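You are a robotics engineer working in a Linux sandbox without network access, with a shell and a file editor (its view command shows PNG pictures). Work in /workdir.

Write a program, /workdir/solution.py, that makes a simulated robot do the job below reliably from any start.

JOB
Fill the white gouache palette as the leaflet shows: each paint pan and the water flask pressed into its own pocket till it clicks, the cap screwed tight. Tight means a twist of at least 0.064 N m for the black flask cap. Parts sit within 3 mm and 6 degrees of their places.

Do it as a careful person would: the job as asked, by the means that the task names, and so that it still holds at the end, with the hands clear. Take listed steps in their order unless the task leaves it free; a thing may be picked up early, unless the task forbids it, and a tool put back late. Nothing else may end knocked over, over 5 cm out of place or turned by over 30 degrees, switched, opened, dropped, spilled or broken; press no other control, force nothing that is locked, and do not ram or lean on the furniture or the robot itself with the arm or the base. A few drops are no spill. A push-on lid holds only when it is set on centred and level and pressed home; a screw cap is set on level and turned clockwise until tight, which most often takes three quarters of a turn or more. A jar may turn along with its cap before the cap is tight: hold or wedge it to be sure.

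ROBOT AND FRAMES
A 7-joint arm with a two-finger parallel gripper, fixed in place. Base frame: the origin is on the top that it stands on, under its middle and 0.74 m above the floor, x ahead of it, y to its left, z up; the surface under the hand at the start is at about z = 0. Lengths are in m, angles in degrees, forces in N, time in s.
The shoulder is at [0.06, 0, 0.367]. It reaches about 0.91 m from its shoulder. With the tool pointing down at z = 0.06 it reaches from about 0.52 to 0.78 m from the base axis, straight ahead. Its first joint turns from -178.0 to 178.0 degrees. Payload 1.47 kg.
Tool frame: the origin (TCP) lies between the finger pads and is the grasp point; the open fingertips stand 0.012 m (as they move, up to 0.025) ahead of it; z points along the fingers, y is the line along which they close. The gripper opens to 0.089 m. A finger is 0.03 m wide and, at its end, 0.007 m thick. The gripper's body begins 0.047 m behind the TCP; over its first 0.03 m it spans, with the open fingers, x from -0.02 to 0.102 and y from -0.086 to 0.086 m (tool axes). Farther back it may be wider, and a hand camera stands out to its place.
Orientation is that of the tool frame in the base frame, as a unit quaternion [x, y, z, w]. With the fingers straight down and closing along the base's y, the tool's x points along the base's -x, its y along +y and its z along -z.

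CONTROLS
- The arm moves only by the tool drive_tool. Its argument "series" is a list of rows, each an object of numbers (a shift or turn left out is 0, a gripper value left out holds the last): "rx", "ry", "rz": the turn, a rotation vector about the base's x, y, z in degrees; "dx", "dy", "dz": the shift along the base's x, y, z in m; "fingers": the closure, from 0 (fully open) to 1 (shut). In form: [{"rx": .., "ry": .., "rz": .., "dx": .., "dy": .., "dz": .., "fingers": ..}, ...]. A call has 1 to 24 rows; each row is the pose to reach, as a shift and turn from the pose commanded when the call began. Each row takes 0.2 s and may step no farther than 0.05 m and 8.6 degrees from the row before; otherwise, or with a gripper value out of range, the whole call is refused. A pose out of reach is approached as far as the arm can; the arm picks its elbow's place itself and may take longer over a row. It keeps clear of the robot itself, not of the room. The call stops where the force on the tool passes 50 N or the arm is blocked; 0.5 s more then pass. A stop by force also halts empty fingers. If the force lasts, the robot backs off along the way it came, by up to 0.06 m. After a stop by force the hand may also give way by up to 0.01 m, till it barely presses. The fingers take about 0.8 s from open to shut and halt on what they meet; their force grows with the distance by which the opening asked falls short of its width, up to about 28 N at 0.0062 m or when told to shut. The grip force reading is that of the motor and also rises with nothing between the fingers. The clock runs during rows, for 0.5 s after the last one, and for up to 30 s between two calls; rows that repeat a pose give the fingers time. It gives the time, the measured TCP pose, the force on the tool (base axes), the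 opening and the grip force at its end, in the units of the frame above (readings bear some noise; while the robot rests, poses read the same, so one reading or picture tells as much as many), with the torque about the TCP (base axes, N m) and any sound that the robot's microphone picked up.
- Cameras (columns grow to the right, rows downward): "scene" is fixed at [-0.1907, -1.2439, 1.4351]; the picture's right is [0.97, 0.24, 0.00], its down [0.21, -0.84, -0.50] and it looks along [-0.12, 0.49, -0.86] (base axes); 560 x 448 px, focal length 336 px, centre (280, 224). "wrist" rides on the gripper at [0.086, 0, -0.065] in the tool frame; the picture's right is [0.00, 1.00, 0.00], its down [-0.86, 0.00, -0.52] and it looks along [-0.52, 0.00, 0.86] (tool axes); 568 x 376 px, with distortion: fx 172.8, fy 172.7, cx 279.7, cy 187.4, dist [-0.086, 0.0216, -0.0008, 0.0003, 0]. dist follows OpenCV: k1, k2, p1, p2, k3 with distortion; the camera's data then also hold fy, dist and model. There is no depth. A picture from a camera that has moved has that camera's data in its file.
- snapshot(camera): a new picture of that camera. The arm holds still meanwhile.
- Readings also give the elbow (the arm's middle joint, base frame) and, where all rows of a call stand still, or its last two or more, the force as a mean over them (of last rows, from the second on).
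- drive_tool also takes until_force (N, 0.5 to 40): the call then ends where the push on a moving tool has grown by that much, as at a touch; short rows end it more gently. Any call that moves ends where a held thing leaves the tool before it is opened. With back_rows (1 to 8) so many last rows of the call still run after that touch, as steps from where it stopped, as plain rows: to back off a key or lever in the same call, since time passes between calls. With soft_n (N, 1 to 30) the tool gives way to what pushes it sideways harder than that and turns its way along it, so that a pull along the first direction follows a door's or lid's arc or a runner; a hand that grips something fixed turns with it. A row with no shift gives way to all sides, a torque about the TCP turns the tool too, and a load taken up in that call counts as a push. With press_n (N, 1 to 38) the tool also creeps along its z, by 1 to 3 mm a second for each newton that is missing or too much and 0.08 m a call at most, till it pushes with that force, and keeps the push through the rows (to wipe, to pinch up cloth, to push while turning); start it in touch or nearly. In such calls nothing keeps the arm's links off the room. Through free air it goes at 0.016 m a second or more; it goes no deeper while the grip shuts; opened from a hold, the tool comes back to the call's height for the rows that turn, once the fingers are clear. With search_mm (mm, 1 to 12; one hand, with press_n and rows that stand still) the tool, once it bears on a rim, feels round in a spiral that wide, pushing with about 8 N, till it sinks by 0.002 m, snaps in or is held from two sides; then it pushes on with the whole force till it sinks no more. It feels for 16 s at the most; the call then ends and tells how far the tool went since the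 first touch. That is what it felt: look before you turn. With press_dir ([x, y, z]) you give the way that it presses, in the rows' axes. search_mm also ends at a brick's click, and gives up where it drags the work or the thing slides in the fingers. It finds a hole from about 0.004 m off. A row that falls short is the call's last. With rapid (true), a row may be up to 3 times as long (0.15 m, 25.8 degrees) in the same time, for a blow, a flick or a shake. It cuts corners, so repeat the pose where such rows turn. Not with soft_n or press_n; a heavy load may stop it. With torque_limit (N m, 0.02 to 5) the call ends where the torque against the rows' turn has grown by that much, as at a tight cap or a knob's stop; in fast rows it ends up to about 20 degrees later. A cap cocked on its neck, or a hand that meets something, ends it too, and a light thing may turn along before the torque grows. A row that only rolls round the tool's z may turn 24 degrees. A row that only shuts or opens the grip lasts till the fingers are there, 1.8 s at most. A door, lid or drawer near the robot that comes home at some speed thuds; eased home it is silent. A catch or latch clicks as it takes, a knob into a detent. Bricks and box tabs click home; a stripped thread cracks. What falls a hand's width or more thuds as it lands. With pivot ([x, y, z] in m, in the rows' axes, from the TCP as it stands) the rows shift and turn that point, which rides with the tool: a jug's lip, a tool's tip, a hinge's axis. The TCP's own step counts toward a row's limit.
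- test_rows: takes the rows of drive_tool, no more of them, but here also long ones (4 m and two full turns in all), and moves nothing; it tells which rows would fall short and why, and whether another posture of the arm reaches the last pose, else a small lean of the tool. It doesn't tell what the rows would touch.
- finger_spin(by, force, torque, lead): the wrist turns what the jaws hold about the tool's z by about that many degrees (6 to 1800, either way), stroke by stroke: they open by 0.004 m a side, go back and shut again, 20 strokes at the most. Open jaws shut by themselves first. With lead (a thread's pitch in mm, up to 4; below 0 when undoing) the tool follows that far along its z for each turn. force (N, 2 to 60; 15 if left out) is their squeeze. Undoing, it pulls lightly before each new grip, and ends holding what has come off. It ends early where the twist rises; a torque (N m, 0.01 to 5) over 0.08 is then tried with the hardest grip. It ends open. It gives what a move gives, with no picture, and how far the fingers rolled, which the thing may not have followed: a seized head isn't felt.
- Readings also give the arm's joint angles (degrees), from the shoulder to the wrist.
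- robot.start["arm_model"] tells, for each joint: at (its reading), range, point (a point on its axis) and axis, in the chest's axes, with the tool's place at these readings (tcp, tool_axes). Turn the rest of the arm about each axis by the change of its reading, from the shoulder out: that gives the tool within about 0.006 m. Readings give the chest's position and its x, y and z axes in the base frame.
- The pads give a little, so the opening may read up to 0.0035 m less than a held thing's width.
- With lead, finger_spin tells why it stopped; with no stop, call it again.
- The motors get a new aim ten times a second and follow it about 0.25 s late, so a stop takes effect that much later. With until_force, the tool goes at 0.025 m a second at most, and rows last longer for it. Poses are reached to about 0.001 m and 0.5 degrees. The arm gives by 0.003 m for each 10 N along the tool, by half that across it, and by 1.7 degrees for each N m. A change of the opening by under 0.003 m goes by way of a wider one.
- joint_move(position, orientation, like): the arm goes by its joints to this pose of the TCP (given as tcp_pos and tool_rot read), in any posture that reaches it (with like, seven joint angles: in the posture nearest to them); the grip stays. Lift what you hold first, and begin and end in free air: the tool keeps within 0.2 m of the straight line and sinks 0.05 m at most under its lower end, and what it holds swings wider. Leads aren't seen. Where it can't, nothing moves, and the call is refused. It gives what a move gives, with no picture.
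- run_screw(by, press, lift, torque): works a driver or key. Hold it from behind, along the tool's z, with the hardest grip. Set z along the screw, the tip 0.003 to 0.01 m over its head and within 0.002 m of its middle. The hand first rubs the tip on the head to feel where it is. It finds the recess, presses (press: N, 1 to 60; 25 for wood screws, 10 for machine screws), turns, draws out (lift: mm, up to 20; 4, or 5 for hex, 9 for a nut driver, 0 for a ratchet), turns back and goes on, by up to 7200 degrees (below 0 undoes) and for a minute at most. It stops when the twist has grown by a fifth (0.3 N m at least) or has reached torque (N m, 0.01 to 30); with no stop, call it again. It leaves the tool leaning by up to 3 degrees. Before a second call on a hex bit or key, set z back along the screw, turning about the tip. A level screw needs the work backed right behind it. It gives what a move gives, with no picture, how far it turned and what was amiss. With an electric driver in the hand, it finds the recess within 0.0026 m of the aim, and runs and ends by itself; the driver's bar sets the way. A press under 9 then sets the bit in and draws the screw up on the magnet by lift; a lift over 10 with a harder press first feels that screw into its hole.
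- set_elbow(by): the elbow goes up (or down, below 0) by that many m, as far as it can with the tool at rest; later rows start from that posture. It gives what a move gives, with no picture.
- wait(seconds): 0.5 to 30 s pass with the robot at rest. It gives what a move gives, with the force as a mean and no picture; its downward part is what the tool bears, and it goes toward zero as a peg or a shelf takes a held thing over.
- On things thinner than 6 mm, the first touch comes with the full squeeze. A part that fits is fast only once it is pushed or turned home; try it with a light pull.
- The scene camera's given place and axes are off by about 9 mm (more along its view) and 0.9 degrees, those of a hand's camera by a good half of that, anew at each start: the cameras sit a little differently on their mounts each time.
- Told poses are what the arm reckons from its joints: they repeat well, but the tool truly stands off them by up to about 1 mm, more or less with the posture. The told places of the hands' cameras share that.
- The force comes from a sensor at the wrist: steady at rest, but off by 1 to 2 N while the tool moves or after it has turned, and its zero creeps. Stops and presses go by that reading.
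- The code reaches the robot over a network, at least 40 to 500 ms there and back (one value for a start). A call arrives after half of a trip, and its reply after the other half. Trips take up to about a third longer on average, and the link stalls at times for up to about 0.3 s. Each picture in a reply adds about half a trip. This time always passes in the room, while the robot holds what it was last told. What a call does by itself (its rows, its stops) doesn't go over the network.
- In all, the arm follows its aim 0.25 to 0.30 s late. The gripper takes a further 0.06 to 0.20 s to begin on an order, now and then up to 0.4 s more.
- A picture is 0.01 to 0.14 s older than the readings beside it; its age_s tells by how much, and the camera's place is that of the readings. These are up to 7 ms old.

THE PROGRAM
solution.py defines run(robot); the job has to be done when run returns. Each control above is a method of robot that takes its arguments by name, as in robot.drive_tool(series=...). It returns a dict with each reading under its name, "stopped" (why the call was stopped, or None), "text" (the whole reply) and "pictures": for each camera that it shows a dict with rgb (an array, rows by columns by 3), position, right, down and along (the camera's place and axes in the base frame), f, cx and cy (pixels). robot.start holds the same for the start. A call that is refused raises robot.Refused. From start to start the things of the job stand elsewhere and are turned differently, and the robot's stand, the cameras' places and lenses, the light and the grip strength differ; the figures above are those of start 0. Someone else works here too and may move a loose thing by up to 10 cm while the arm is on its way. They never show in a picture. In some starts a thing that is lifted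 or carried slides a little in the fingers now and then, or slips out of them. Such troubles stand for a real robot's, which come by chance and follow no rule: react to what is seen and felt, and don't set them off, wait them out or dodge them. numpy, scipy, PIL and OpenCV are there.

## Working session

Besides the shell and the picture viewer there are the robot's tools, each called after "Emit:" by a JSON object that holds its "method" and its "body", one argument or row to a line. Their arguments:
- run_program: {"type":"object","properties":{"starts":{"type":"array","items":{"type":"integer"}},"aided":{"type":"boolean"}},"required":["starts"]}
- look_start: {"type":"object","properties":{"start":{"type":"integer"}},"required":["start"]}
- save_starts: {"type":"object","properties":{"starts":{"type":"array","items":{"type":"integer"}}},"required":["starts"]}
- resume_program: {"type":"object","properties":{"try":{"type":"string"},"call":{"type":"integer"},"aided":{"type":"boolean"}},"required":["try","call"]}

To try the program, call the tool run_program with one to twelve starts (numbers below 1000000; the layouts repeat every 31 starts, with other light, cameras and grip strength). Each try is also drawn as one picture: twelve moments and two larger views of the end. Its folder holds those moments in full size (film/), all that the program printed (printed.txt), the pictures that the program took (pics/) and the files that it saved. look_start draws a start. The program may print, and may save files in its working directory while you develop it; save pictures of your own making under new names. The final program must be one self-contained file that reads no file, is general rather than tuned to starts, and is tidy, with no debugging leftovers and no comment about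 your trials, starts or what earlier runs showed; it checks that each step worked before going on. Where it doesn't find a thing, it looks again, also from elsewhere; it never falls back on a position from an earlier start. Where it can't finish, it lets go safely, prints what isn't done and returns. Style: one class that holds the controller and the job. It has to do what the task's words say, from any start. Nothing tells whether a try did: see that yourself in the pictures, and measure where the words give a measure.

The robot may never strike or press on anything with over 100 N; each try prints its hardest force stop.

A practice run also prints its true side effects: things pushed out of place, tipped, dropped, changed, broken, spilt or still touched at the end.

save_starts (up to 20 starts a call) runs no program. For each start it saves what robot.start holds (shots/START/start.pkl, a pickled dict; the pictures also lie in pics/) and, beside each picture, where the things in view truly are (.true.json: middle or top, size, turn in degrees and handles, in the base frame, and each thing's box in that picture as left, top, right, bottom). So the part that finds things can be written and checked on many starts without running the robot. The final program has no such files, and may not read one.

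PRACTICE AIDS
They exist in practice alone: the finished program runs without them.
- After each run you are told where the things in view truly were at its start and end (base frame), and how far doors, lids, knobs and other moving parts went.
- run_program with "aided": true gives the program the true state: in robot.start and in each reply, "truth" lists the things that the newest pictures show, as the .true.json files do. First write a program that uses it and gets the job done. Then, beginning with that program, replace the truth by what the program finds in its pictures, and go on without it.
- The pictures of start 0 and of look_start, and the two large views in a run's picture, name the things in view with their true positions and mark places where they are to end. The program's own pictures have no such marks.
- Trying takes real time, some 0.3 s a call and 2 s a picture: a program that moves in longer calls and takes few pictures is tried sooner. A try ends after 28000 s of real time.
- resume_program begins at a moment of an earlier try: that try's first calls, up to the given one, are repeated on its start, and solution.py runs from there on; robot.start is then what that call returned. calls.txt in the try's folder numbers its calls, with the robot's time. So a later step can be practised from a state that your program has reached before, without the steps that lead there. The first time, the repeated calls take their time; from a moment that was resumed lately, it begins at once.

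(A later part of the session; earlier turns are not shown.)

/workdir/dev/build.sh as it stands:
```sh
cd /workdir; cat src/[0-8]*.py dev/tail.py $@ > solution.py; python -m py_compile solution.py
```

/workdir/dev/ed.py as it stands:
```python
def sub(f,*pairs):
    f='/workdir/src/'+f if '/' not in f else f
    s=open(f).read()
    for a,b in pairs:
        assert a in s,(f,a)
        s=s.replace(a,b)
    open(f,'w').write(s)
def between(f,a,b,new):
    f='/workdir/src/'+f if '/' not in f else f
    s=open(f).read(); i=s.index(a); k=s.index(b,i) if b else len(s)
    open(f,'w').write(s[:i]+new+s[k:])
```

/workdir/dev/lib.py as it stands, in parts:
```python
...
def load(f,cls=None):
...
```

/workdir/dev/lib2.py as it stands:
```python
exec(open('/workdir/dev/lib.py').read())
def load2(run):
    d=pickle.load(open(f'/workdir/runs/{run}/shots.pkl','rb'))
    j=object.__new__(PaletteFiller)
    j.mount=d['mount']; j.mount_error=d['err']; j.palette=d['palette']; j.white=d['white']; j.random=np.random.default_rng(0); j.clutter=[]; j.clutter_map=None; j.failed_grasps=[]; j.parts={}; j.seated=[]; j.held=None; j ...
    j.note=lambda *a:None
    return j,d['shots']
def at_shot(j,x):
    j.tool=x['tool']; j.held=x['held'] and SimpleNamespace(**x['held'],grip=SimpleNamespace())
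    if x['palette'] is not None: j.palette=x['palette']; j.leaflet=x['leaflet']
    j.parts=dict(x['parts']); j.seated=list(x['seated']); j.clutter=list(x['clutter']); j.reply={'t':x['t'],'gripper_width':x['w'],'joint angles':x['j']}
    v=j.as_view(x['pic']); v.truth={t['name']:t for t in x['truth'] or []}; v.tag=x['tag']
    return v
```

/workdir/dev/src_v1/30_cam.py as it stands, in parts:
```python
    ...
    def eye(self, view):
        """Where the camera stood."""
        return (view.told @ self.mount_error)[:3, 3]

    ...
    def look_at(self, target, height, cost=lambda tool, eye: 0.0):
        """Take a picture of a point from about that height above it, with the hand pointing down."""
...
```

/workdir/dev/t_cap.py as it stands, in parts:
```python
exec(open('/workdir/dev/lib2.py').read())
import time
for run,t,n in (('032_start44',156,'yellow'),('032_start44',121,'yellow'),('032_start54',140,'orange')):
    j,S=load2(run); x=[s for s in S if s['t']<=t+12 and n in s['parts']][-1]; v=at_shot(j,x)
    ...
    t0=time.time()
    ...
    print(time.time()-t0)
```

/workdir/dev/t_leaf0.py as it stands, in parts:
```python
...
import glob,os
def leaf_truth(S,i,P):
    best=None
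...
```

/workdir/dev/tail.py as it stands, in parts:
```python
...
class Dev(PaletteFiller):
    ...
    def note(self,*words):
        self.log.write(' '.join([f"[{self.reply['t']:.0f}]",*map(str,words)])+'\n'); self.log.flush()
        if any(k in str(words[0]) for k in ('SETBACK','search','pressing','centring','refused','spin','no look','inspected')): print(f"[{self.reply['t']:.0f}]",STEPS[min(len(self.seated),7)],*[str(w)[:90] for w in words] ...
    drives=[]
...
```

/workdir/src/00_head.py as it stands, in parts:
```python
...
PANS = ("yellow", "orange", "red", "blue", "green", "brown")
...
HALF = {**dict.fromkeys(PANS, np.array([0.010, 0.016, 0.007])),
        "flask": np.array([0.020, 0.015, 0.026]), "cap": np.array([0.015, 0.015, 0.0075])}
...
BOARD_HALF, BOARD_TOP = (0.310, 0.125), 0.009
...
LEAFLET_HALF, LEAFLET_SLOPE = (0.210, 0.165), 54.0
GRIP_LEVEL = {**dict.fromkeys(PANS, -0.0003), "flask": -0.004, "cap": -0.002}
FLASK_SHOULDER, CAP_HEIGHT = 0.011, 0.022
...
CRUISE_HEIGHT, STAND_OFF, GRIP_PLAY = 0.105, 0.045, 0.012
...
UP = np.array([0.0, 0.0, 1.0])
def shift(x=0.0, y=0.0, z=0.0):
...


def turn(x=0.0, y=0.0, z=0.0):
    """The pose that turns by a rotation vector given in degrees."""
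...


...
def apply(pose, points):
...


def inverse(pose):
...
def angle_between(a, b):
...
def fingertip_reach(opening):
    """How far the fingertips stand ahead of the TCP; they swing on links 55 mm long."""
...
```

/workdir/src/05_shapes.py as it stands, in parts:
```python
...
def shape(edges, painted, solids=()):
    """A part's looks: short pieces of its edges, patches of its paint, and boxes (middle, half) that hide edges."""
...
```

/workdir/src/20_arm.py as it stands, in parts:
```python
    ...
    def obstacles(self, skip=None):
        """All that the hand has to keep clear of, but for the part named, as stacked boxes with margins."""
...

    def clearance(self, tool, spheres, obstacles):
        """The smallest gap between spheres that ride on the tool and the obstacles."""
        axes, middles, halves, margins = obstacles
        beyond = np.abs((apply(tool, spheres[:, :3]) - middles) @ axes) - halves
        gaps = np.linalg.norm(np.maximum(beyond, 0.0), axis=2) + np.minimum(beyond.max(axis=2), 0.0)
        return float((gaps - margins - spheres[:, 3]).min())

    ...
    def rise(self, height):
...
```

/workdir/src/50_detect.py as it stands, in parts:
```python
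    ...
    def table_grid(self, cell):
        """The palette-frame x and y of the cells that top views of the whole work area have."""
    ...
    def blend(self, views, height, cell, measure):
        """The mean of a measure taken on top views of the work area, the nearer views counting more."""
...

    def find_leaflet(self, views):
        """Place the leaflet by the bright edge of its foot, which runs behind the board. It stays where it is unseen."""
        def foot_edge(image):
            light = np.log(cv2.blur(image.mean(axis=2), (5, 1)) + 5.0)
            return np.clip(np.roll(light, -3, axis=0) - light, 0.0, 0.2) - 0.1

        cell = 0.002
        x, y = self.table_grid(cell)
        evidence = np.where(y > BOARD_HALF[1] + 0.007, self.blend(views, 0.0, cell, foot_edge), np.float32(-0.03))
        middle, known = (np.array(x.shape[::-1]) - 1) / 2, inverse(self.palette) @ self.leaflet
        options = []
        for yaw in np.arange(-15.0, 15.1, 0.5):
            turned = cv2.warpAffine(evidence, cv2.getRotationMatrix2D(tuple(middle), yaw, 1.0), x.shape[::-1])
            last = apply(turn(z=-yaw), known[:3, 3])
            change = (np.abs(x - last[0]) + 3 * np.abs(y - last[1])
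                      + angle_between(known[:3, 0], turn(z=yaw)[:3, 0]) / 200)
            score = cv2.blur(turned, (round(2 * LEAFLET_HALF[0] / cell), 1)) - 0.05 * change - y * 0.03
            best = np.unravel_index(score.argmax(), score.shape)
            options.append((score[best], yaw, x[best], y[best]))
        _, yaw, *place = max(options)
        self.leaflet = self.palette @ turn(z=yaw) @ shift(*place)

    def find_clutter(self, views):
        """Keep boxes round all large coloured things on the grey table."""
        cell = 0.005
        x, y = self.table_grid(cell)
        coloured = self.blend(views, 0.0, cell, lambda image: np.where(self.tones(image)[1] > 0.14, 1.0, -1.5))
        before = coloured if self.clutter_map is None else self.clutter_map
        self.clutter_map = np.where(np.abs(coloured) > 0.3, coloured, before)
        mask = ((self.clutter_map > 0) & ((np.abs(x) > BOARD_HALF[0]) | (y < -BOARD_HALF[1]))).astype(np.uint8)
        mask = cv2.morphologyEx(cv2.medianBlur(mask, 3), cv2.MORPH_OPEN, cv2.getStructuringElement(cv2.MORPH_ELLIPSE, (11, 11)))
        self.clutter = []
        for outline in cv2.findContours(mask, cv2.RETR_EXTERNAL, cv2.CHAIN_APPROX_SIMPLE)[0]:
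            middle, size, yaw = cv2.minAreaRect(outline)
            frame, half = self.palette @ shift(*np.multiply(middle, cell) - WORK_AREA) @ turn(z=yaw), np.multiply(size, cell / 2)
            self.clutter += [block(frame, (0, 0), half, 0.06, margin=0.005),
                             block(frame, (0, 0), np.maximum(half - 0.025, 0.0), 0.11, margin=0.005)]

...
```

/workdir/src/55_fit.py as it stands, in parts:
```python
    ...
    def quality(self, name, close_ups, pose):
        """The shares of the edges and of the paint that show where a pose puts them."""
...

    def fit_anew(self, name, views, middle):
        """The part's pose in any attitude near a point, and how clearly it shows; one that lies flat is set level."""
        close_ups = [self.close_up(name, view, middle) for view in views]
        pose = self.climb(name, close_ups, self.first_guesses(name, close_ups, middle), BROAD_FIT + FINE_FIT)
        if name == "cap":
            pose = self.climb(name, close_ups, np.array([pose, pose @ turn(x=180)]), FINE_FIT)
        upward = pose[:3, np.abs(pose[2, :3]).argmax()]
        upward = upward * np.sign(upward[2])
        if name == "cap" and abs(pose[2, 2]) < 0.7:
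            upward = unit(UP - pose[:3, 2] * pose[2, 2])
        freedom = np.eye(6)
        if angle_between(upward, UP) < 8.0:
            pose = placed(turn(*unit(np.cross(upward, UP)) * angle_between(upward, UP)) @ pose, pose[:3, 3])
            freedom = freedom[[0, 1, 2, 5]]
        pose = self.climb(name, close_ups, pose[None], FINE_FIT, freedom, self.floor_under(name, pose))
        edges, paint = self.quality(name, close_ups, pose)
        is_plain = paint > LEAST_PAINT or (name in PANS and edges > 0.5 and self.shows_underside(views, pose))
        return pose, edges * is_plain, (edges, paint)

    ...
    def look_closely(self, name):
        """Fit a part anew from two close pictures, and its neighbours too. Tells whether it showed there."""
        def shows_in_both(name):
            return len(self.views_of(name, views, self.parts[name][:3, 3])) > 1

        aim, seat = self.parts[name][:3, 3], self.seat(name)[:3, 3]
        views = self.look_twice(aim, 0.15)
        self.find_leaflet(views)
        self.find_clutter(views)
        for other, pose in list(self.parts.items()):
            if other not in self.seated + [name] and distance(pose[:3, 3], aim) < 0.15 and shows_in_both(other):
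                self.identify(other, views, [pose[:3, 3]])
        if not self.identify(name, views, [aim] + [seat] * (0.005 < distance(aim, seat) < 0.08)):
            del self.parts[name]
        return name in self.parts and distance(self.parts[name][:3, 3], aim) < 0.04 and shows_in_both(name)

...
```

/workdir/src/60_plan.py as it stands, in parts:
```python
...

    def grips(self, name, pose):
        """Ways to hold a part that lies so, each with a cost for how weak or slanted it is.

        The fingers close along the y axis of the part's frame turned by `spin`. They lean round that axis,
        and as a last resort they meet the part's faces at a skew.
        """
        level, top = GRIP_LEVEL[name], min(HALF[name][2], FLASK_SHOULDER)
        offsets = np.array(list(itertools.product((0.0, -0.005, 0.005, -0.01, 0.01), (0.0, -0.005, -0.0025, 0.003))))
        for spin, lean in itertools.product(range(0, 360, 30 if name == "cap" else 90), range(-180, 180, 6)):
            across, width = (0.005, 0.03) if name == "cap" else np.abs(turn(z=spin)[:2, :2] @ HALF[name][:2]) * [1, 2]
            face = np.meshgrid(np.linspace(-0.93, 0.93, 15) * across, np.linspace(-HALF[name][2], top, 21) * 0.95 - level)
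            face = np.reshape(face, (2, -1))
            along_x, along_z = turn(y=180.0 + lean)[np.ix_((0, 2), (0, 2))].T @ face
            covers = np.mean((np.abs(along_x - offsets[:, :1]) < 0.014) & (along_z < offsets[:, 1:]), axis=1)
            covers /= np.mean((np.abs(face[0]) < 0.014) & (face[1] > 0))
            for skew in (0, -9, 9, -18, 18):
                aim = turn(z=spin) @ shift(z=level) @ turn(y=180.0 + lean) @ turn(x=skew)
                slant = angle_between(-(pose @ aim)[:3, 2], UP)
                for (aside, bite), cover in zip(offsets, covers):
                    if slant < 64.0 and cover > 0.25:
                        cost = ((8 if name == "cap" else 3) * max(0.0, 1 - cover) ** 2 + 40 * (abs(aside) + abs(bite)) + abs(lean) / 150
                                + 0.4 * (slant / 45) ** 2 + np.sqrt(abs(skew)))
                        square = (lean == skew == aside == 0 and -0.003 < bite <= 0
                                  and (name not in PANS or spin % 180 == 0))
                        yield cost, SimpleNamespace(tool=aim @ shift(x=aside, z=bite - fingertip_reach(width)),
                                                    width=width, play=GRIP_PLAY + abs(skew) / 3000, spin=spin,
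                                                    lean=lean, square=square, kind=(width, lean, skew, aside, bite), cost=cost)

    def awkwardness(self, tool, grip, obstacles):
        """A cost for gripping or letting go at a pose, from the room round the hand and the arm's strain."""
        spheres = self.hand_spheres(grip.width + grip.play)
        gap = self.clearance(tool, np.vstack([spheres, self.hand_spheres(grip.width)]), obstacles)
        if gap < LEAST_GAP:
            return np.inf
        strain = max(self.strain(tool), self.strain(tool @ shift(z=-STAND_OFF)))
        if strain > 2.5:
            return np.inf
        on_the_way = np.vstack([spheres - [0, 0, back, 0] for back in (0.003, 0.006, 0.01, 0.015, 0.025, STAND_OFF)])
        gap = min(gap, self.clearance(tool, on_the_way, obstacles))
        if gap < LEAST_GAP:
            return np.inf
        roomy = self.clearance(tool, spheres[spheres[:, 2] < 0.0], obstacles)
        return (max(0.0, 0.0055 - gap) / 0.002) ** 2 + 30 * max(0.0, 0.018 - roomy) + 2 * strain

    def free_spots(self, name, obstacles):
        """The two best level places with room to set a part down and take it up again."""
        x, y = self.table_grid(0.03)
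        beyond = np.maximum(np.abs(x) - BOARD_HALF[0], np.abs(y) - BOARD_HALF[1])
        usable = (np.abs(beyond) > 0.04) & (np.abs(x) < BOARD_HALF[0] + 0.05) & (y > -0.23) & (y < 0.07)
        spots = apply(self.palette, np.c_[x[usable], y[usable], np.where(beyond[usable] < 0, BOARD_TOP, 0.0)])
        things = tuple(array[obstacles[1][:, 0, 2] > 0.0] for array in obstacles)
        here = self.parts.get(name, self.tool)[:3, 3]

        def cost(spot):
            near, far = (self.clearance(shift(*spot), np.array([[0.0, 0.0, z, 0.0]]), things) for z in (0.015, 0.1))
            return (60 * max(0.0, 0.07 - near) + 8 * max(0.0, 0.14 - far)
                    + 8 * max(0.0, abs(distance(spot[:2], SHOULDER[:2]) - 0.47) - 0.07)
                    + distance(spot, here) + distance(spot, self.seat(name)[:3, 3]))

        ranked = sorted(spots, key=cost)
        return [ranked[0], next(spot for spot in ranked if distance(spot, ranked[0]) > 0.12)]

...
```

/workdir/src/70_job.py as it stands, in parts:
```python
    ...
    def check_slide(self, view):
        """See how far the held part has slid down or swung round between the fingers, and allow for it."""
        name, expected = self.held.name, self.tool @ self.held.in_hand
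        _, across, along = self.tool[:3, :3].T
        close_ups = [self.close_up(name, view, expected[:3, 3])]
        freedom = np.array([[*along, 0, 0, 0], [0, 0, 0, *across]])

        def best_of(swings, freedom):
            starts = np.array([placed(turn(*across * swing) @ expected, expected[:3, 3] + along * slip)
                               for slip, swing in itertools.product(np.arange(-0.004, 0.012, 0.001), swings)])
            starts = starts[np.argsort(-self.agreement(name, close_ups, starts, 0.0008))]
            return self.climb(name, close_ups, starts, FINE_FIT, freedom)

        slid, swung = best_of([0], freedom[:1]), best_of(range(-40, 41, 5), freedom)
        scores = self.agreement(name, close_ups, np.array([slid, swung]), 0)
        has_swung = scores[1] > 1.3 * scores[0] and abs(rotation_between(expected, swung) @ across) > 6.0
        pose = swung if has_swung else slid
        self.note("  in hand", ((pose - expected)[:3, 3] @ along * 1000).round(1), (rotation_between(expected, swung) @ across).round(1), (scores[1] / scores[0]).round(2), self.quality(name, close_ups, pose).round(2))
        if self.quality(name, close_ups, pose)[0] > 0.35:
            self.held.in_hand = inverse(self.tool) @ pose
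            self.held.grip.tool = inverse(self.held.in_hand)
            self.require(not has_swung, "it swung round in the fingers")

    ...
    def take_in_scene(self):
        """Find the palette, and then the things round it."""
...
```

View /workdir/v.png

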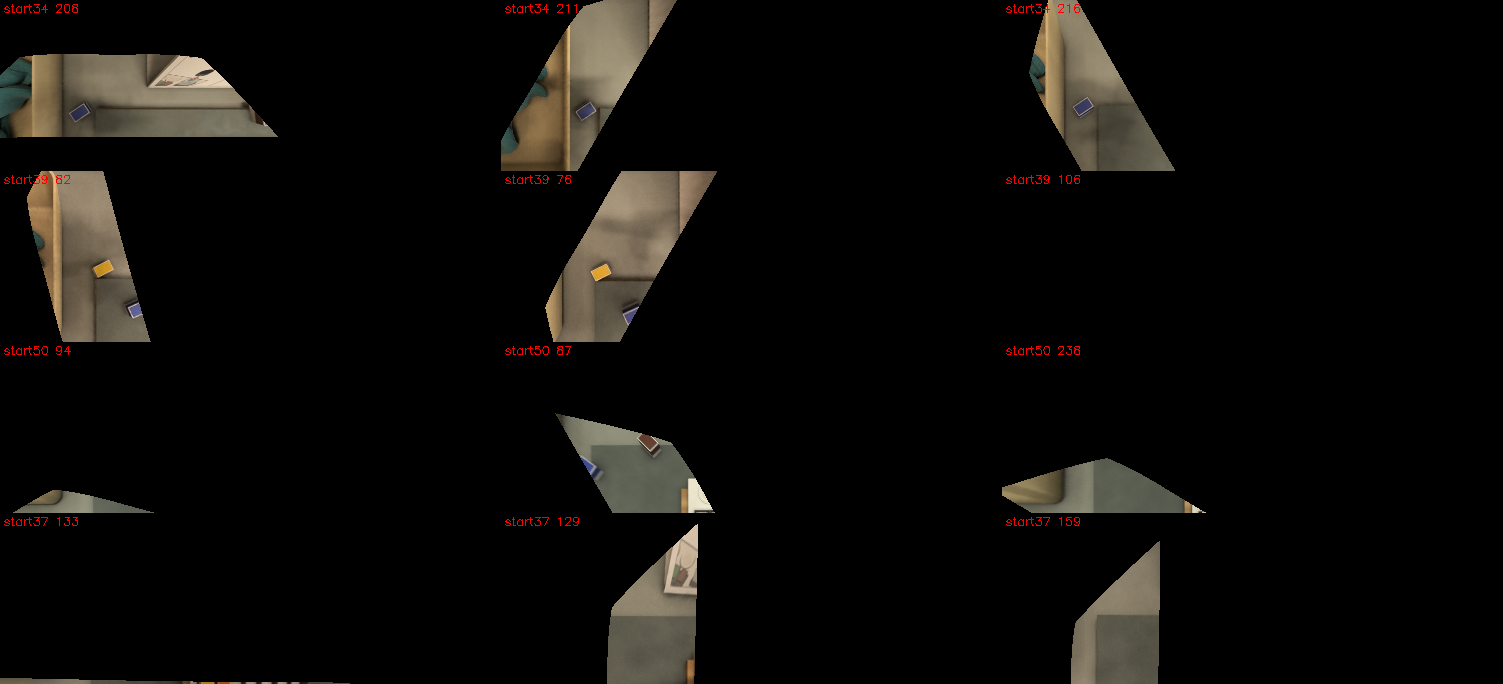

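```bash
cd /workdir; cat > /tmp/t.py <<'EOF'
exec(open('/workdir/dev/lib2.py').read())
import glob,os
n=0
for r in sorted(glob.glob('runs/0*')):
    if not os.path.exists(r+'/shots.pkl'): continue
    try: d=pickle.load(open(r+'/shots.pkl','rb'))
    except Exception as e: continue
    if not isinstance(d,dict) or d.get('palette') is None or 'shots' not in d: continue
    P=inverse(d['palette']); last={}; out=[]
    for s in d['shots']:
        for t in (s.get('truth') or []):
            if any(k in t['name'] for k in ('leaflet','basket','necker','shirt','white gouache')):
                F=P@shift(*t['centre'][:2])@turn(z=t.get('yaw',0))@shift(y=-0.097*('leaflet' in t['name']))
                e=np.r_[F[:2,3]*1e3,np.degrees(np.arctan2(F[1,0],F[0,0]))].round()
                if t['name'] in last and np.abs(e-last[t['name']])[:2].max()>6: out.append(f"{t['name']} {s['t']:.0f} {last[t['name']]}->{e}")
                last[t['name']]=e
    n+=1
    if out: print(r,out)
print(n)
EOF
python /tmp/t.py
```

```text
Traceback (most recent call last):
  File "/tmp/t.py", line 15, in <module>
    if t['name'] in last and np.abs(e-last[t['name']])[:2].max()>6: out.append(f"{t['name']} {s['t']:.0f} {last[t['name']]}->{e}")
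                                                                                              ~^^^^^
KeyError: 't'
```

```bash
cd /workdir; sed -i "s/{s\['t'\]:.0f}/{s.get('t',0):.0f}/" /tmp/t.py; python /tmp/t.py; grep -l "leaflet" runs/*/printed.txt 2>/dev/null | head; ls runs | wc -l
```

```text
runs/010_start18 ['gouache set leaflet 0 [-35. 157.  -3.]->[-143.  154.   -7.]']
runs/032_start33 ['folded teal t-shirt 161 [-385. -102.    1.]->[-389.  -93.   -1.]', 'folded teal t-shirt 171 [-389.  -93.   -1.]->[-385. -102.    1.]', 'folded teal t-shirt 171 [-385. -102.    1.]->[-389.  -93.   -1.]', 'folded teal t-shirt 181 [-389.  -93.   -1.]->[-385. -102.    1.]', 'folded teal t-shirt 181 [-385. -102.    1.]->[-389.  -93.   -1.]', 'folded teal t-shirt 221 [-389.  -93.   -1.]->[-385. -102.    1.]', 'folded teal t-shirt 221 [-385. -102.    1.]->[-389.  -93.   -1.]', 'folded teal t-shirt 223 [-389.  -93.   -1.]->[-385. -102.    1.]', 'folded teal t-shirt 223 [-385. -102.    1.]->[-389.  -93.   -1.]', 'folded teal t-shirt 227 [-389.  -93.   -1.]->[-385. -102.    1.]', 'folded teal t-shirt 227 [-385. -102.    1.]->[-389.  -93.   -1.]']
runs/032_start43 ['folded teal t-shirt 72 [-385. -100.    1.]->[-389.  -90.   -1.]', 'folded teal t-shirt 75 [-389.  -90.   -1.]->[-385. -100.    1.]', 'folded teal t-shirt 75 [-385. -100.    1.]->[-389.  -90.   -1.]', 'folded teal t-shirt 83 [-389.  -90.   -1.]->[-385. -100.    1.]', 'folded teal t-shirt 83 [-385. -100.    1.]->[-389.  -90.   -1.]', 'folded teal t-shirt 87 [-389.  -90.   -1.]->[-385. -100.    1.]', 'folded teal t-shirt 87 [-385. -100.    1.]->[-389.  -90.   -1.]', 'folded teal t-shirt 91 [-389.  -90.   -1.]->[-385. -100.    1.]', 'folded teal t-shirt 91 [-385. -100.    1.]->[-389.  -90.   -1.]', 'folded teal t-shirt 94 [-389.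  -90.   -1.]->[-385. -100.    1.]', 'folded teal t-shirt 94 [-385. -100.    1.]->[-389.  -90.   -1.]', 'folded teal t-shirt 99 [-389.  -90.   -1.]->[-385. -100.    1.]', 'folded teal t-shirt 99 [-385. -100.    1.]->[-389.  -90.   -1.]', 'folded teal t-shirt 104 [-389.  -90.   -1.]->[-385. -100.    1.]', 'folded teal t-shirt 104 [-385. -100.    1.]->[-389.  -90.   -1.]', 'folded teal t-shirt 114 [-389.  -90.   -1.]->[-385. -100.    1.]', 'folded teal t-shirt 164 [-385. -100.    1.]->[-389.  -90.   -1.]', 'folded teal t-shirt 175 [-389.  -90.   -1.]->[-385. -100.    1.]', 'folded teal t-shirt 175 [-385. -100.    1.]->[-389.  -90.   -1.]', 'folded teal t-shirt 201 [-389.  -90.   -1.]->[-385. -100.    1.]', 'folded teal t-shirt 201 [-385. -100.    1.]->[-389.  -90.   -1.]', 'folded teal t-shirt 205 [-389.  -90.   -1.]->[-385. -100.    1.]', 'folded teal t-shirt 205 [-385. -100.    1.]->[-389.  -90.   -1.]', 'folded teal t-shirt 211 [-389.  -90.   -1.]->[-385. -100.    1.]', 'folded teal t-shirt 211 [-385. -100.    1.]->[-389.  -90.   -1.]', 'folded teal t-shirt 235 [-389.  -90.   -1.]->[-385. -100.    1.]', 'folded teal t-shirt 235 [-385. -100.    1.]->[-389.  -90.   -1.]', 'folded teal t-shirt 238 [-389.  -90.   -1.]->[-385. -100.    1.]', 'folded teal t-shirt 238 [-385. -100.    1.]->[-389.  -90.   -1.]', 'folded teal t-shirt 244 [-389.  -90.   -1.]->[-385. -100.    1.]', 'folded teal t-shirt 244 [-385. -100.    1.]->[-389.  -90.   -1.]', 'folded teal t-shirt 295 [-389.  -90.   -1.]->[-385. -100.    1.]', 'folded teal t-shirt 419 [-385. -100.    1.]->[-389.  -90.   -1.]']
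runs/034_start38 ['folded teal t-shirt 78 [-385. -100.    1.]->[-389.  -90.   -1.]', 'folded teal t-shirt 82 [-389.  -90.   -1.]->[-385. -100.    1.]', 'folded teal t-shirt 82 [-385. -100.    1.]->[-389.  -90.   -1.]', 'folded teal t-shirt 98 [-389.  -90.   -1.]->[-385. -100.    1.]', 'folded teal t-shirt 98 [-385. -100.    1.]->[-389.  -90.   -1.]', 'folded teal t-shirt 135 [-389.  -90.   -1.]->[-385. -100.    1.]', 'folded teal t-shirt 231 [-385. -100.    1.]->[-389.  -90.   -1.]', 'folded teal t-shirt 236 [-389.  -90.   -1.]->[-385. -100.    1.]', 'folded teal t-shirt 236 [-385. -100.    1.]->[-389.  -90.   -1.]', 'folded teal t-shirt 248 [-389.  -90.   -1.]->[-385. -100.    1.]', 'folded teal t-shirt 248 [-385. -100.    1.]->[-389.  -90.   -1.]', 'folded teal t-shirt 320 [-389.  -90.   -1.]->[-385. -100.    1.]', 'folded teal t-shirt 320 [-385. -100.    1.]->[-389.  -90.   -1.]', 'folded teal t-shirt 323 [-389.  -90.   -1.]->[-385. -100.    1.]', 'folded teal t-shirt 323 [-385. -100.    1.]->[-389.  -90.   -1.]', 'folded teal t-shirt 328 [-389.  -90.   -1.]->[-385. -100.    1.]', 'folded teal t-shirt 328 [-385. -100.    1.]->[-389.  -90.   -1.]']
runs/034_start50 ['folded teal t-shirt 87 [-386.  -98.    1.]->[-390.  -88.   -1.]', 'folded teal t-shirt 94 [-390.  -88.   -1.]->[-386.  -98.    1.]', 'folded teal t-shirt 94 [-386.  -98.    1.]->[-390.  -88.   -1.]', 'folded teal t-shirt 100 [-390.  -88.   -1.]->[-386.  -98.    1.]', 'folded teal t-shirt 100 [-386.  -98.    1.]->[-390.  -88.   -1.]', 'folded teal t-shirt 109 [-390.  -88.   -1.]->[-386.  -98.    1.]', 'folded teal t-shirt 152 [-386.  -98.    1.]->[-390.  -88.   -1.]', 'folded teal t-shirt 156 [-390.  -88.   -1.]->[-386.  -98.    1.]', 'folded teal t-shirt 156 [-386.  -98.    1.]->[-390.  -88.   -1.]', 'folded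 teal t-shirt 163 [-390.  -88.   -1.]->[-386.  -98.    1.]', 'folded teal t-shirt 163 [-386.  -98.    1.]->[-390.  -88.   -1.]', 'folded teal t-shirt 185 [-390.  -88.   -1.]->[-386.  -98.    1.]', 'folded teal t-shirt 185 [-386.  -98.    1.]->[-390.  -88.   -1.]', 'folded teal t-shirt 190 [-390.  -88.   -1.]->[-386.  -98.    1.]', 'folded teal t-shirt 190 [-386.  -98.    1.]->[-390.  -88.   -1.]', 'folded teal t-shirt 195 [-390.  -88.   -1.]->[-386.  -98.    1.]', 'folded teal t-shirt 195 [-386.  -98.    1.]->[-390.  -88.   -1.]', 'folded teal t-shirt 212 [-390.  -88.   -1.]->[-386.  -98.    1.]', 'folded teal t-shirt 220 [-386.  -98.    1.]->[-390.  -88.   -1.]', 'folded teal t-shirt 235 [-390.  -88.   -1.]->[-386.  -98.    1.]', 'folded teal t-shirt 238 [-386.  -98.    1.]->[-390.  -88.   -1.]', 'folded teal t-shirt 256 [-390.  -88.   -1.]->[-386.  -98.    1.]', 'folded teal t-shirt 256 [-386.  -98.    1.]->[-390.  -88.   -1.]', 'folded teal t-shirt 259 [-390.  -88.   -1.]->[-386.  -98.    1.]', 'folded teal t-shirt 268 [-386.  -98.    1.]->[-390.  -88.   -1.]', 'folded teal t-shirt 292 [-390.  -88.   -1.]->[-386.  -98.    1.]', 'folded teal t-shirt 295 [-386.  -98.    1.]->[-390.  -88.   -1.]', 'folded teal t-shirt 306 [-390.  -88.   -1.]->[-386.  -98.    1.]', 'folded teal t-shirt 306 [-386.  -98.    1.]->[-390.  -88.   -1.]', 'folded teal t-shirt 363 [-390.  -88.   -1.]->[-386.  -98.    1.]', 'folded teal t-shirt 363 [-386.  -98.    1.]->[-390.  -88.   -1.]']
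45
runs/005_start0/printed.txt
69
```

```bash
cd /workdir; cat > /tmp/e.py <<'EOF'
exec(open('/workdir/dev/ed.py').read())
between('50_detect.py','    def find_leaflet(self, views):','    def find_clutter(self','''    def match_leaflet(self, views):
        """The leaflet's pose by the bright edge of its foot, and how much better that fits than the pose known."""
        def foot_edge(image):
            light = np.log(cv2.blur(image.mean(axis=2), (5, 1)) + 5.0)
            return np.clip(np.roll(light, -3, axis=0) - light, 0.0, 0.2) - 0.1

        cell = 0.002
        x, y = self.table_grid(cell)
        evidence = np.where(y > BOARD_HALF[1] + 0.017, self.blend(views, 0.0, cell, foot_edge), np.float32(-0.03))
        middle, known = (np.array(x.shape[::-1]) - 1) / 2, inverse(self.palette) @ self.leaflet
        options, if_unmoved = [], -1.0
        for yaw in np.arange(-15.0, 15.1, 0.5):
            turned = cv2.warpAffine(evidence, cv2.getRotationMatrix2D(tuple(middle), yaw, 1.0), x.shape[::-1])
            last = apply(turn(z=-yaw), known[:3, 3])
            change = (np.abs(x - last[0]) + 3 * np.abs(y - last[1])
                      + angle_between(known[:3, 0], turn(z=yaw)[:3, 0]) / 200)
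            score = cv2.blur(turned, (round(2 * LEAFLET_HALF[0] / cell), 1)) - 0.05 * change - y * 0.03
            best = np.unravel_index(score.argmax(), score.shape)
            options.append((score[best], yaw, x[best], y[best]))
            if_unmoved = score[change < 0.025].max(initial=if_unmoved)
        score, yaw, *place = max(options)
        return self.palette @ turn(z=yaw) @ shift(*place), score - if_unmoved

    def track_leaflet(self, views):
        """If close pictures speak against the leaflet's known place, find it anew from high up."""
        if self.match_leaflet(views)[1] > 0.005:
            self.note("SETBACK? leaflet in doubt")
            self.rise(0.3)
            self.leaflet, _ = self.match_leaflet(views + [self.look_at(apply(self.leaflet, [0.0, -0.03, 0.0]), 0.37)])

''')
sub('55_fit.py',("        self.find_leaflet(views)\n","        self.track_leaflet(views)\n"))
sub('70_job.py',("        self.find_leaflet(views)\n","        self.leaflet, _ = self.match_leaflet(views)\n"))
EOF
python /tmp/e.py; sh dev/build.sh
cat > dev/t_leaf1.py <<'EOF'
__name__='x'
exec(open('/workdir/dev/t_leaf0.py').read())
from multiprocessing import Pool
def one(r):
    j,S=load2(r[5:]); P=inverse(j.palette); T=leaf_truth(S,0,P); TL=j.palette@shift(*T[:2]/1e3)@turn(z=T[2])
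    k=next(i for i,s in enumerate(S) if s['tag']=='look_closely')
    V=[at_shot(j,s) for s in S[:k]]; j.leaflet=j.palette@shift(y=0.15)
    F=P@j.match_leaflet(V)[0]; e=np.r_[F[:2,3]*1e3,np.degrees(np.arctan2(F[1,0],F[0,0]))]
    known=j.palette@F
    C=[s for s in S if s['tag']=='look_closely']; g0=[];g1=[]
    for a,b in zip(C[::2],C[1::2]):
        V=[at_shot(j,a),at_shot(j,b)]
        j.leaflet=known; g0.append(j.match_leaflet(V)[1])
        j.leaflet=known@shift(0.09,0.0)@turn(z=3); g1.append(j.match_leaflet(V)[1])
    return f"{r[5:]} {(e-T).round()} unmoved {(np.sort(g0)[-3:]*1e3).round()} moved {(np.array(g1)*1e3).round().astype(int).tolist()}"
with Pool(4) as p:
    for l in p.map(one,[r for r in sorted(glob.glob('runs/03[24]_*')) if os.path.exists(r+'/shots.pkl')]): print(l)
EOF
nproc; sed -i "1s/.*/_n=__name__; __name__='x'/; 3i __name__=_n" dev/t_leaf1.py; OMP_NUM_THREADS=1 python dev/t_leaf1.py
```

```text
2
032_start33 [1. 2. 0.] unmoved [0. 0. 0.] moved [5, 16, 0, 12, 0, 17, 15, 8, 1, 0, 0]
032_start40 [3. 1. 1.] unmoved [0. 0. 2.] moved [0, 3, 0, 3, 4, 10, 0, 12, 16, 9, 0, 0, 0, 0, 0]
032_start43 [-0. -1.  0.] unmoved [0. 0. 0.] moved [0, 0, 0, 15, 0, 0, 0, 13, 4, 12, 3, 0]
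032_start44 [ 0. -1.  0.] unmoved [0. 0. 0.] moved [13, 16, 8, 15, 4, 4, 3, 4]
032_start46 [ 2. -0. -0.] unmoved [0. 0. 1.] moved [8, 0, 4, 0, 4, 0, 0, 0, 1, 6, 0]
032_start49 [1. 1. 0.] unmoved [0. 0. 0.] moved [2, 1, 0, 9, 11, 8, 9, 11, 16, 8]
032_start51 [ 1.  2. -0.] unmoved [0. 0. 3.] moved [12, 0, 0, 3, 0, 15, 40, 15, 2]
032_start52 [ 4. -1.  0.] unmoved [0. 0. 0.] moved [22, 17, 12, 0, 0, 6, 12, 0, 0, 0, 0]
032_start53 [ 4. -1.  0.] unmoved [0. 0. 1.] moved [0, 0, 0, 6, 14, 14, 2, 0, 18, 0]
032_start54 [ 2.  2. -0.] unmoved [0. 0. 0.] moved [12, 15, 10, 14, 14, 14, 0, 0, 0, 19, 0, 3, 24, 0, 0]
034_start34 [-0. -0.  0.] unmoved [0. 2. 3.] moved [8, 4, 0, 15, 0, 0, 13, 0, 13, 0, 0, 0, 5, 0, 7, 26]
034_start35 [ 1. -1. -0.] unmoved [0. 0. 0.] moved [0, 2, 8, 0, 0, 14, 0, 0, 0, 0, 0]
034_start36 [-2.  1. -0.] unmoved [0. 0. 0.] moved [0, 0, 7, 11, 5, 0, 0, 0, 0, 10, 0]
034_start37 [ 1.  0. -0.] unmoved [0. 0. 0.] moved [0, 1, 6, 0, 0, 0, 10, 13, 0, 0]
034_start38 [ 2. -2.  0.] unmoved [0. 0. 0.] moved [13, 0, 0, 0, 10, 11, 0, 0, 21, 0, 0, 7, 0]
034_start39 [ 3. -1.  1.] unmoved [0. 0. 5.] moved [0, 0, 18, 0, 7, 0, 15, 0, 0, 0, 0, 0]
034_start42 [ 4. -2.  1.] unmoved [0. 0. 0.] moved [13, 14, 0, 16, 3, 0, 3, 22, 7, 0, 0]
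034_start44 [ 0. -1.  0.] unmoved [0. 0. 0.] moved [0, 0, 11, 0, 7, 0, 0, 39, 5, 1, 12, 0]
034_start48 [0. 1. 1.] unmoved [0. 0. 0.] moved [16, 0, 18, 16, 1, 16, 0, 8, 0]
034_start50 [ 0. -2. -1.] unmoved [0. 0. 0.] moved [0, 14, 0, 10, 0, 6, 0, 0, 0, 12, 0, 7]
034_start56 [ 3. -1.  0.] unmoved [0. 0. 0.] moved [0, 0, 50, 18, 9, 41, 0, 0]
034_start57 [-2. -1. -0.] unmoved [0. 0. 0.] moved [8, 0, 0, 10, 17, 17, 11, 0, 1, 0, 2, 21, 0]
```

```bash
cd /workdir; cat > /tmp/e.py <<'EOF'
exec(open('/workdir/dev/ed.py').read())
sub('50_detect.py',("[1] > 0.005:","[1] > 0.004:"))
between('60_plan.py','    def grips(self, name, pose):','    def awkwardness(self','''    def grips(self, name, pose):
        """Ways to hold a part that lies so, each with a cost for how weak or slanted it is.

        The fingers close along the y axis of the part's frame turned by `spin`. They lean round that axis,
        and as a last resort they meet the part's faces at a skew.
        """
        level, top = GRIP_LEVEL[name], min(HALF[name][2], FLASK_SHOULDER)
        offsets = np.array(list(itertools.product((0.0, -0.005, 0.005, -0.01, 0.01), (0.0, -0.005, -0.0025, 0.003))))
        spins, weakness = (range(0, 360, 30), 8.0) if name == "cap" else (range(0, 360, 90), 3.0)
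        for spin, lean, skew in itertools.product(spins, range(-180, 180, 6), (0, -9, 9, -18, 18)):
            aim = turn(z=spin) @ shift(z=level) @ turn(y=180.0 + lean) @ turn(x=skew)
            slant = angle_between(-(pose @ aim)[:3, 2], UP)
            if slant >= 64.0:
                continue
            across, width = (0.005, 0.03) if name == "cap" else np.abs(turn(z=spin)[:2, :2] @ HALF[name][:2]) * [1, 2]
            heights = np.linspace(-HALF[name][2], top, 21) * 0.95 - level
            face = np.reshape(np.meshgrid(np.linspace(-0.93, 0.93, 15) * across, heights), (2, -1))
            along_x, along_z = turn(y=180.0 + lean)[np.ix_((0, 2), (0, 2))].T @ face
            along_z += width / 2 * np.sin(np.radians(abs(skew)))
            covers = np.mean((np.abs(along_x - offsets[:, :1]) < 0.014) & (along_z < offsets[:, 1:]), axis=1)
            covers /= np.mean((np.abs(face[0]) < 0.014) & (face[1] > 0))
            for (aside, bite), cover in zip(offsets[covers > 0.2], covers[covers > 0.2]):
                cost = (weakness * max(0.0, 1 - cover) ** 2 + 12 * max(0.0, 0.45 - cover) + np.sqrt(abs(skew))
                        + 40 * (abs(aside) + abs(bite)) + abs(lean) / 150 + 0.4 * (slant / 45) ** 2)
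                square = lean == skew == aside == 0 and -0.003 < bite <= 0 and (name not in PANS or spin % 180 == 0)
                yield cost, SimpleNamespace(tool=aim @ shift(x=aside, z=bite - fingertip_reach(width)), width=width,
                                            play=GRIP_PLAY + abs(skew) / 3000, spin=spin, lean=lean, square=square,
                                            kind=(width, lean, skew, aside, bite))

''')
sub('55_fit.py',("""        if angle_between(upward, UP) < 8.0:
""","""        if angle_between(upward, UP) < (8.0 if self.may_lean(name, pose) else 16.0):
"""),
("""    def fit_anew(self""",'''    def may_lean(self, name, pose):
        """Whether a part lies so near the board's edge or some other thing that it could be propped on it."""
        size = np.linalg.norm(HALF[name][:2]) if name in PANS else np.linalg.norm(HALF[name])
        beyond = (np.abs(apply(inverse(self.palette), pose[:3, 3])[:2]) - BOARD_HALF).max()
        middle = np.array([[*pose[:2, 3], BOARD_TOP + 0.003, size]])
        return abs(beyond) < size or self.clearance(np.eye(4), middle, self.raised(self.obstacles(skip=name))) < 0.0

    def fit_anew(self'''))
sub('60_plan.py',("        things = tuple(array[obstacles[1][:, 0, 2] > 0.0] for array in obstacles)\n        here = self.parts.get(name, self.tool)[:3, 3]\n",
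 "        things, here = self.raised(obstacles), self.parts.get(name, self.tool)[:3, 3]\n"))
sub('20_arm.py',("    def clearance(self, tool",'''    def raised(self, obstacles):
        """The obstacles other than the table and the board."""
        return tuple(array[obstacles[1][:, 0, 2] > 0.0] for array in obstacles)

    def clearance(self, tool'''))
sub('70_job.py',("""        if self.quality(name, close_ups, pose)[0] > 0.35:
""","""        if self.quality(name, close_ups, pose)[0] > 0.35 and (has_swung or (pose - expected)[:3, 3] @ along > -0.0015):
"""))
EOF
python /tmp/e.py; sh dev/build.sh; python dev/t_cap.py; cat dev/t_reg.py; grep -h "in hand" runs/03[24]*/log.txt | grep -v TRUE | awk '{print $4}' | sort -n | uniq -c | awk '{printf "%s:%s ",$2,$1}'
```

```text
032_start44 166.7 look_closely [-237.  270.    7.] [[-0.12, -0.99, 0.0], [-0.99, 0.12, 0.0], [-0.0, -0.0, -1.0]] [[1.0, -0.0, 0.0, 0.03], [-0.0, 1.0, 0.0, 0.168]]
   31.54 90 [0.02, 174.0, -9.0, 0.0, -0.0025]
   31.98 90 [0.02, 174.0, -9.0, 0.005, -0.0025]
   32.74 90 [0.02, 168.0, -9.0, 0.0, -0.0025]
   33.27 90 [0.02, 168.0, -9.0, -0.01, 0.0]
4.730764150619507
032_start44 132.6 pick_up [-253.  173.    7.] [[0.12, 0.99, 0.0], [0.99, -0.12, 0.0], [0.0, 0.0, -1.0]] [[1.0, -0.0, 0.0, 0.03], [-0.0, 1.0, 0.0, 0.162]]
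   25.14 0 [0.032, -126.0, 0.0, 0.005, -0.005]
   25.39 90 [0.02, -174.0, 0.0, 0.0, 0.0]
   25.49 90 [0.02, 174.0, 0.0, 0.0, 0.0]
   25.58 270 [0.02, -174.0, 0.0, 0.0, 0.0]
43.81167674064636
032_start54 142.1 pick_up [ 244. -144.    7.] [[-0.78, 0.63, -0.0], [-0.63, -0.78, -0.0], [-0.0, -0.0, 1.0]] [[1.0, -0.0, 0.0, 0.028], [-0.0, 1.0, 0.0, 0.134]]
   15.71 90 [0.02, -12.0, -9.0, -0.01, -0.0025]
   16.52 90 [0.02, -12.0, -9.0, -0.01, 0.0]
   16.56 90 [0.02, -6.0, -9.0, -0.01, -0.0025]
   17.05 90 [0.02, -6.0, -9.0, 0.0, -0.0025]
4.360641241073608
exec(open('/workdir/dev/lib2.py').read())
import os
names=sys.argv[1].split(','); runs=[os.path.basename(r) for p in sys.argv[2:] for r in sorted(glob.glob(f'/workdir/runs/{p}*'))]
rng=np.random.default_rng(1); E=[]; n=0
for run in runs:
    j,S=load2(run)
    for a,b in zip(S,S[1:]):
        if a['tag']!=b['tag'] or a['tag'] not in('look_closely','run') or a['palette'] is None: continue
        va=at_shot(j,a); vb=at_shot(j,b)
        for name in names:
            t=vb.truth.get(NAMES[name]); t0=va.truth.get(NAMES[name])
            if not t or not t0 or t['centre']!=t0['centre'] or name in j.seated: continue
            c=np.array(t['centre'])
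            if distance(j.eye(vb),c)>0.25 or len(j.views_of(name,[va,vb],c))<2: continue
            p,cl,q=j.fit_anew(name,[va,vb],c+rng.normal(size=3)*0.003); e,dt,dy=errors(p,t,name); n+=1
            E.append((np.linalg.norm(e),abs(dt),q[0],q[1]))
            if np.linalg.norm(e)>2.5 or abs(dt)>6 or cl<0.45: print(run,b['t'],name,'tilt',t['tilt'],e.round(1),round(dt),round(dy),np.round(q,2))
print(n,np.percentile(E,[0,10,50,90,100],axis=0).T.round(2))
-2.4:1 -1.9:1 -1.6:1 -1.5:3 -1.4:6 -1.3:2 -1.2:1 -1.1:3 -1.0:4 -0.9:7 -0.8:9 -0.7:7 -0.6:4 -0.5:10 -0.4:11 -0.3:15 -0.2:8 -0.1:7 -0.0:4 0.0:3 0.1:7 0.2:10 0.3:13 0.4:9 0.5:3 0.6:3 0.7:2 0.8:1 0.9:2 1.0:1 1.2:1 1.4:1 1.7:1 1.9:3 2.1:2 2.3:1 2.6:1 2.7:1 3.7:1 
```

```bash
cd /workdir; (OMP_NUM_THREADS=1 timeout 550 python dev/t_reg.py blue,green,cap 034_ > /tmp/r1.txt &  OMP_NUM_THREADS=1 timeout 550 python dev/t_reg.py yellow,orange,red,brown,flask 034_ > /tmp/r2.txt; wait); cat /tmp/r1.txt /tmp/r2.txt
```

```text
034_start50 93.8 green tilt 0 [-0.4  1.6  0. ] 0 0 [0.44 0.82]
034_start50 400.5 cap tilt 0 [ 0.6  2.8 -0.5] 0 0 [0.62 1.  ]
76 [[0.02 0.32 0.86 1.76 2.91]
 [0.   0.   0.   0.13 2.43]
 [0.44 0.57 0.63 0.71 0.81]
 [0.82 0.93 0.98 1.   1.  ]]
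78 [[0.02 0.45 1.11 1.61 2.13]
 [0.   0.   0.   0.   1.74]
 [0.48 0.59 0.65 0.71 0.77]
 [0.79 0.92 0.98 1.   1.  ]]
```

```bash
cd /workdir; cat > dev/x7.py <<'EOF'
def run(robot):
    j=Dev(robot); j.shots=[]; j.log=open('log.txt','w')
    j.take_in_scene(); good=j.leaflet
    name=max(j.parts,key=lambda n:apply(inverse(j.palette),j.parts[n][:3,3])[1]-abs(apply(inverse(j.palette),j.parts[n][:3,3])[0])/4)
    for off in (shift(0.09,0.0)@turn(z=3),shift(-0.06,0.03)@turn(z=-5)):
        j.leaflet=good@off; j.look_closely(name)
        print(name,(inverse(good)@j.leaflet)[:2].round(3).tolist())
EOF
sh dev/build.sh dev/x7.py
```

```text
(no output)
```

Emit:
{"method": "run_program", "body": {
  "starts": [34,57],
  "aided": true
}}

```text
start 34: the program ran to its end; ended at 91 s after 69 calls; force stops 0; side effects: none; picture: runs/035_start34/film.png
truly, at the start (base frame, m): yellow paint pan middle [0.322, 0.019, 0.016], turned -4.0 degrees; orange paint pan middle [0.761, -0.158, 0.007], turned -22.0 degrees; red paint pan middle [0.419, 0.142, 0.016], turned -157.0 degrees; blue paint pan middle [0.334, 0.232, 0.007], turned 79.0 degrees; green paint pan middle [0.699, -0.154, 0.016], turned -104.0 degrees; brown paint pan middle [0.565, -0.001, 0.016], turned 142.0 degrees; water flask middle [0.289, -0.178, 0.026], turned -3.0 degrees; black flask cap middle [0.634, -0.069, 0.017], turned 3.0 degrees; white gouache palette middle [0.488, -0.092, 0.02], turned -45.0 degrees; gouache work board middle [0.488, -0.092, 0.008], turned -45.0 degrees
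truly, at the end (base frame, m): yellow paint pan middle [0.322, 0.019, 0.016], turned -4.0 degrees; orange paint pan middle [0.761, -0.158, 0.007], turned -22.0 degrees; red paint pan middle [0.419, 0.142, 0.016], turned -157.0 degrees; blue paint pan middle [0.334, 0.232, 0.007], turned 79.0 degrees; green paint pan middle [0.699, -0.154, 0.016], turned -104.0 degrees; brown paint pan middle [0.565, -0.001, 0.016], turned 142.0 degrees; water flask middle [0.289, -0.178, 0.026], turned -3.0 degrees; black flask cap middle [0.634, -0.069, 0.017], turned 3.0 degrees; gouache set leaflet middle [0.673, 0.093, 0.133], turned -45.0 degrees; white gouache palette middle [0.488, -0.092, 0.02], turned -45.0 degrees; gouache work board middle [0.488, -0.092, 0.008], turned -45.0 degrees
[75] yellow SETBACK? leaflet in doubt
brown [[1.0, 0.0, 0.0, 0.006], [0.0, 1.0, 0.0, 0.0]]
[87] yellow SETBACK? leaflet in doubt
brown [[1.0, -0.009, 0.0, -0.007], [0.009, 1.0, 0.0, -0.0]]

start 57: the program ran to its end; ended at 117 s after 68 calls; force stops 0; side effects: none; picture: runs/035_start57/film.png
truly, at the start (base frame, m): yellow paint pan middle [0.665, -0.082, 0.013], turned -33.0 degrees; orange paint pan middle [0.619, -0.261, 0.016], turned 96.0 degrees; red paint pan middle [0.364, -0.114, 0.016], turned 13.0 degrees; blue paint pan middle [0.383, 0.03, 0.016], turned 54.0 degrees; green paint pan middle [0.595, -0.053, 0.016], turned 173.0 degrees; brown paint pan middle [0.314, -0.193, 0.007], turned 109.0 degrees; water flask middle [0.471, -0.286, 0.026], turned -32.0 degrees; black flask cap middle [0.759, -0.231, 0.017], turned -25.0 degrees; teal t-shirt middle [0.229, 0.376, 0.036], its own corners (two of the hem, then the upper outer ends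) [[0.21, 0.383, 0.025], [0.221, 0.364, 0.005], [0.285, 0.405, 0.005], [0.172, 0.285, 0.012]], the middle of its top edge [0.27, 0.329, 0.005], 19% lying open; gouache set leaflet middle [0.702, 0.068, 0.133], turned -46.0 degrees; sample basket middle [0.226, 0.368, 0.03], turned -45.0 degrees
truly, at the end (base frame, m): yellow paint pan middle [0.665, -0.082, 0.013], turned -33.0 degrees; orange paint pan middle [0.619, -0.261, 0.016], turned 96.0 degrees; red paint pan middle [0.364, -0.114, 0.016], turned 13.0 degrees; blue paint pan middle [0.383, 0.03, 0.016], turned 54.0 degrees; green paint pan middle [0.595, -0.053, 0.016], turned 173.0 degrees; brown paint pan middle [0.314, -0.193, 0.007], turned 109.0 degrees; water flask middle [0.471, -0.286, 0.026], turned -32.0 degrees; black flask cap middle [0.759, -0.231, 0.017], turned -25.0 degrees; gouache set leaflet middle [0.702, 0.068, 0.133], turned -46.0 degrees; white gouache palette middle [0.488, -0.092, 0.02], turned -45.0 degrees; gouache work board middle [0.488, -0.092, 0.008], turned -45.0 degrees
[96] yellow SETBACK? leaflet in doubt
yellow [[1.0, 0.009, 0.0, 0.011], [-0.009, 1.0, 0.0, -0.0]]
[110] yellow SETBACK? leaflet in doubt
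yellow [[1.0, -0.009, 0.0, 0.009], [0.009, 1.0, 0.0, -0.004]]
```

```bash
cd /workdir; sed -i "s/('SETBACK','search','pressing','centring','refused','spin','no look','inspected')/('SETBACK','search','pressing again ','refused','spin','no look')/" dev/tail.py; sh dev/build.sh
```

```text
(no output)
```

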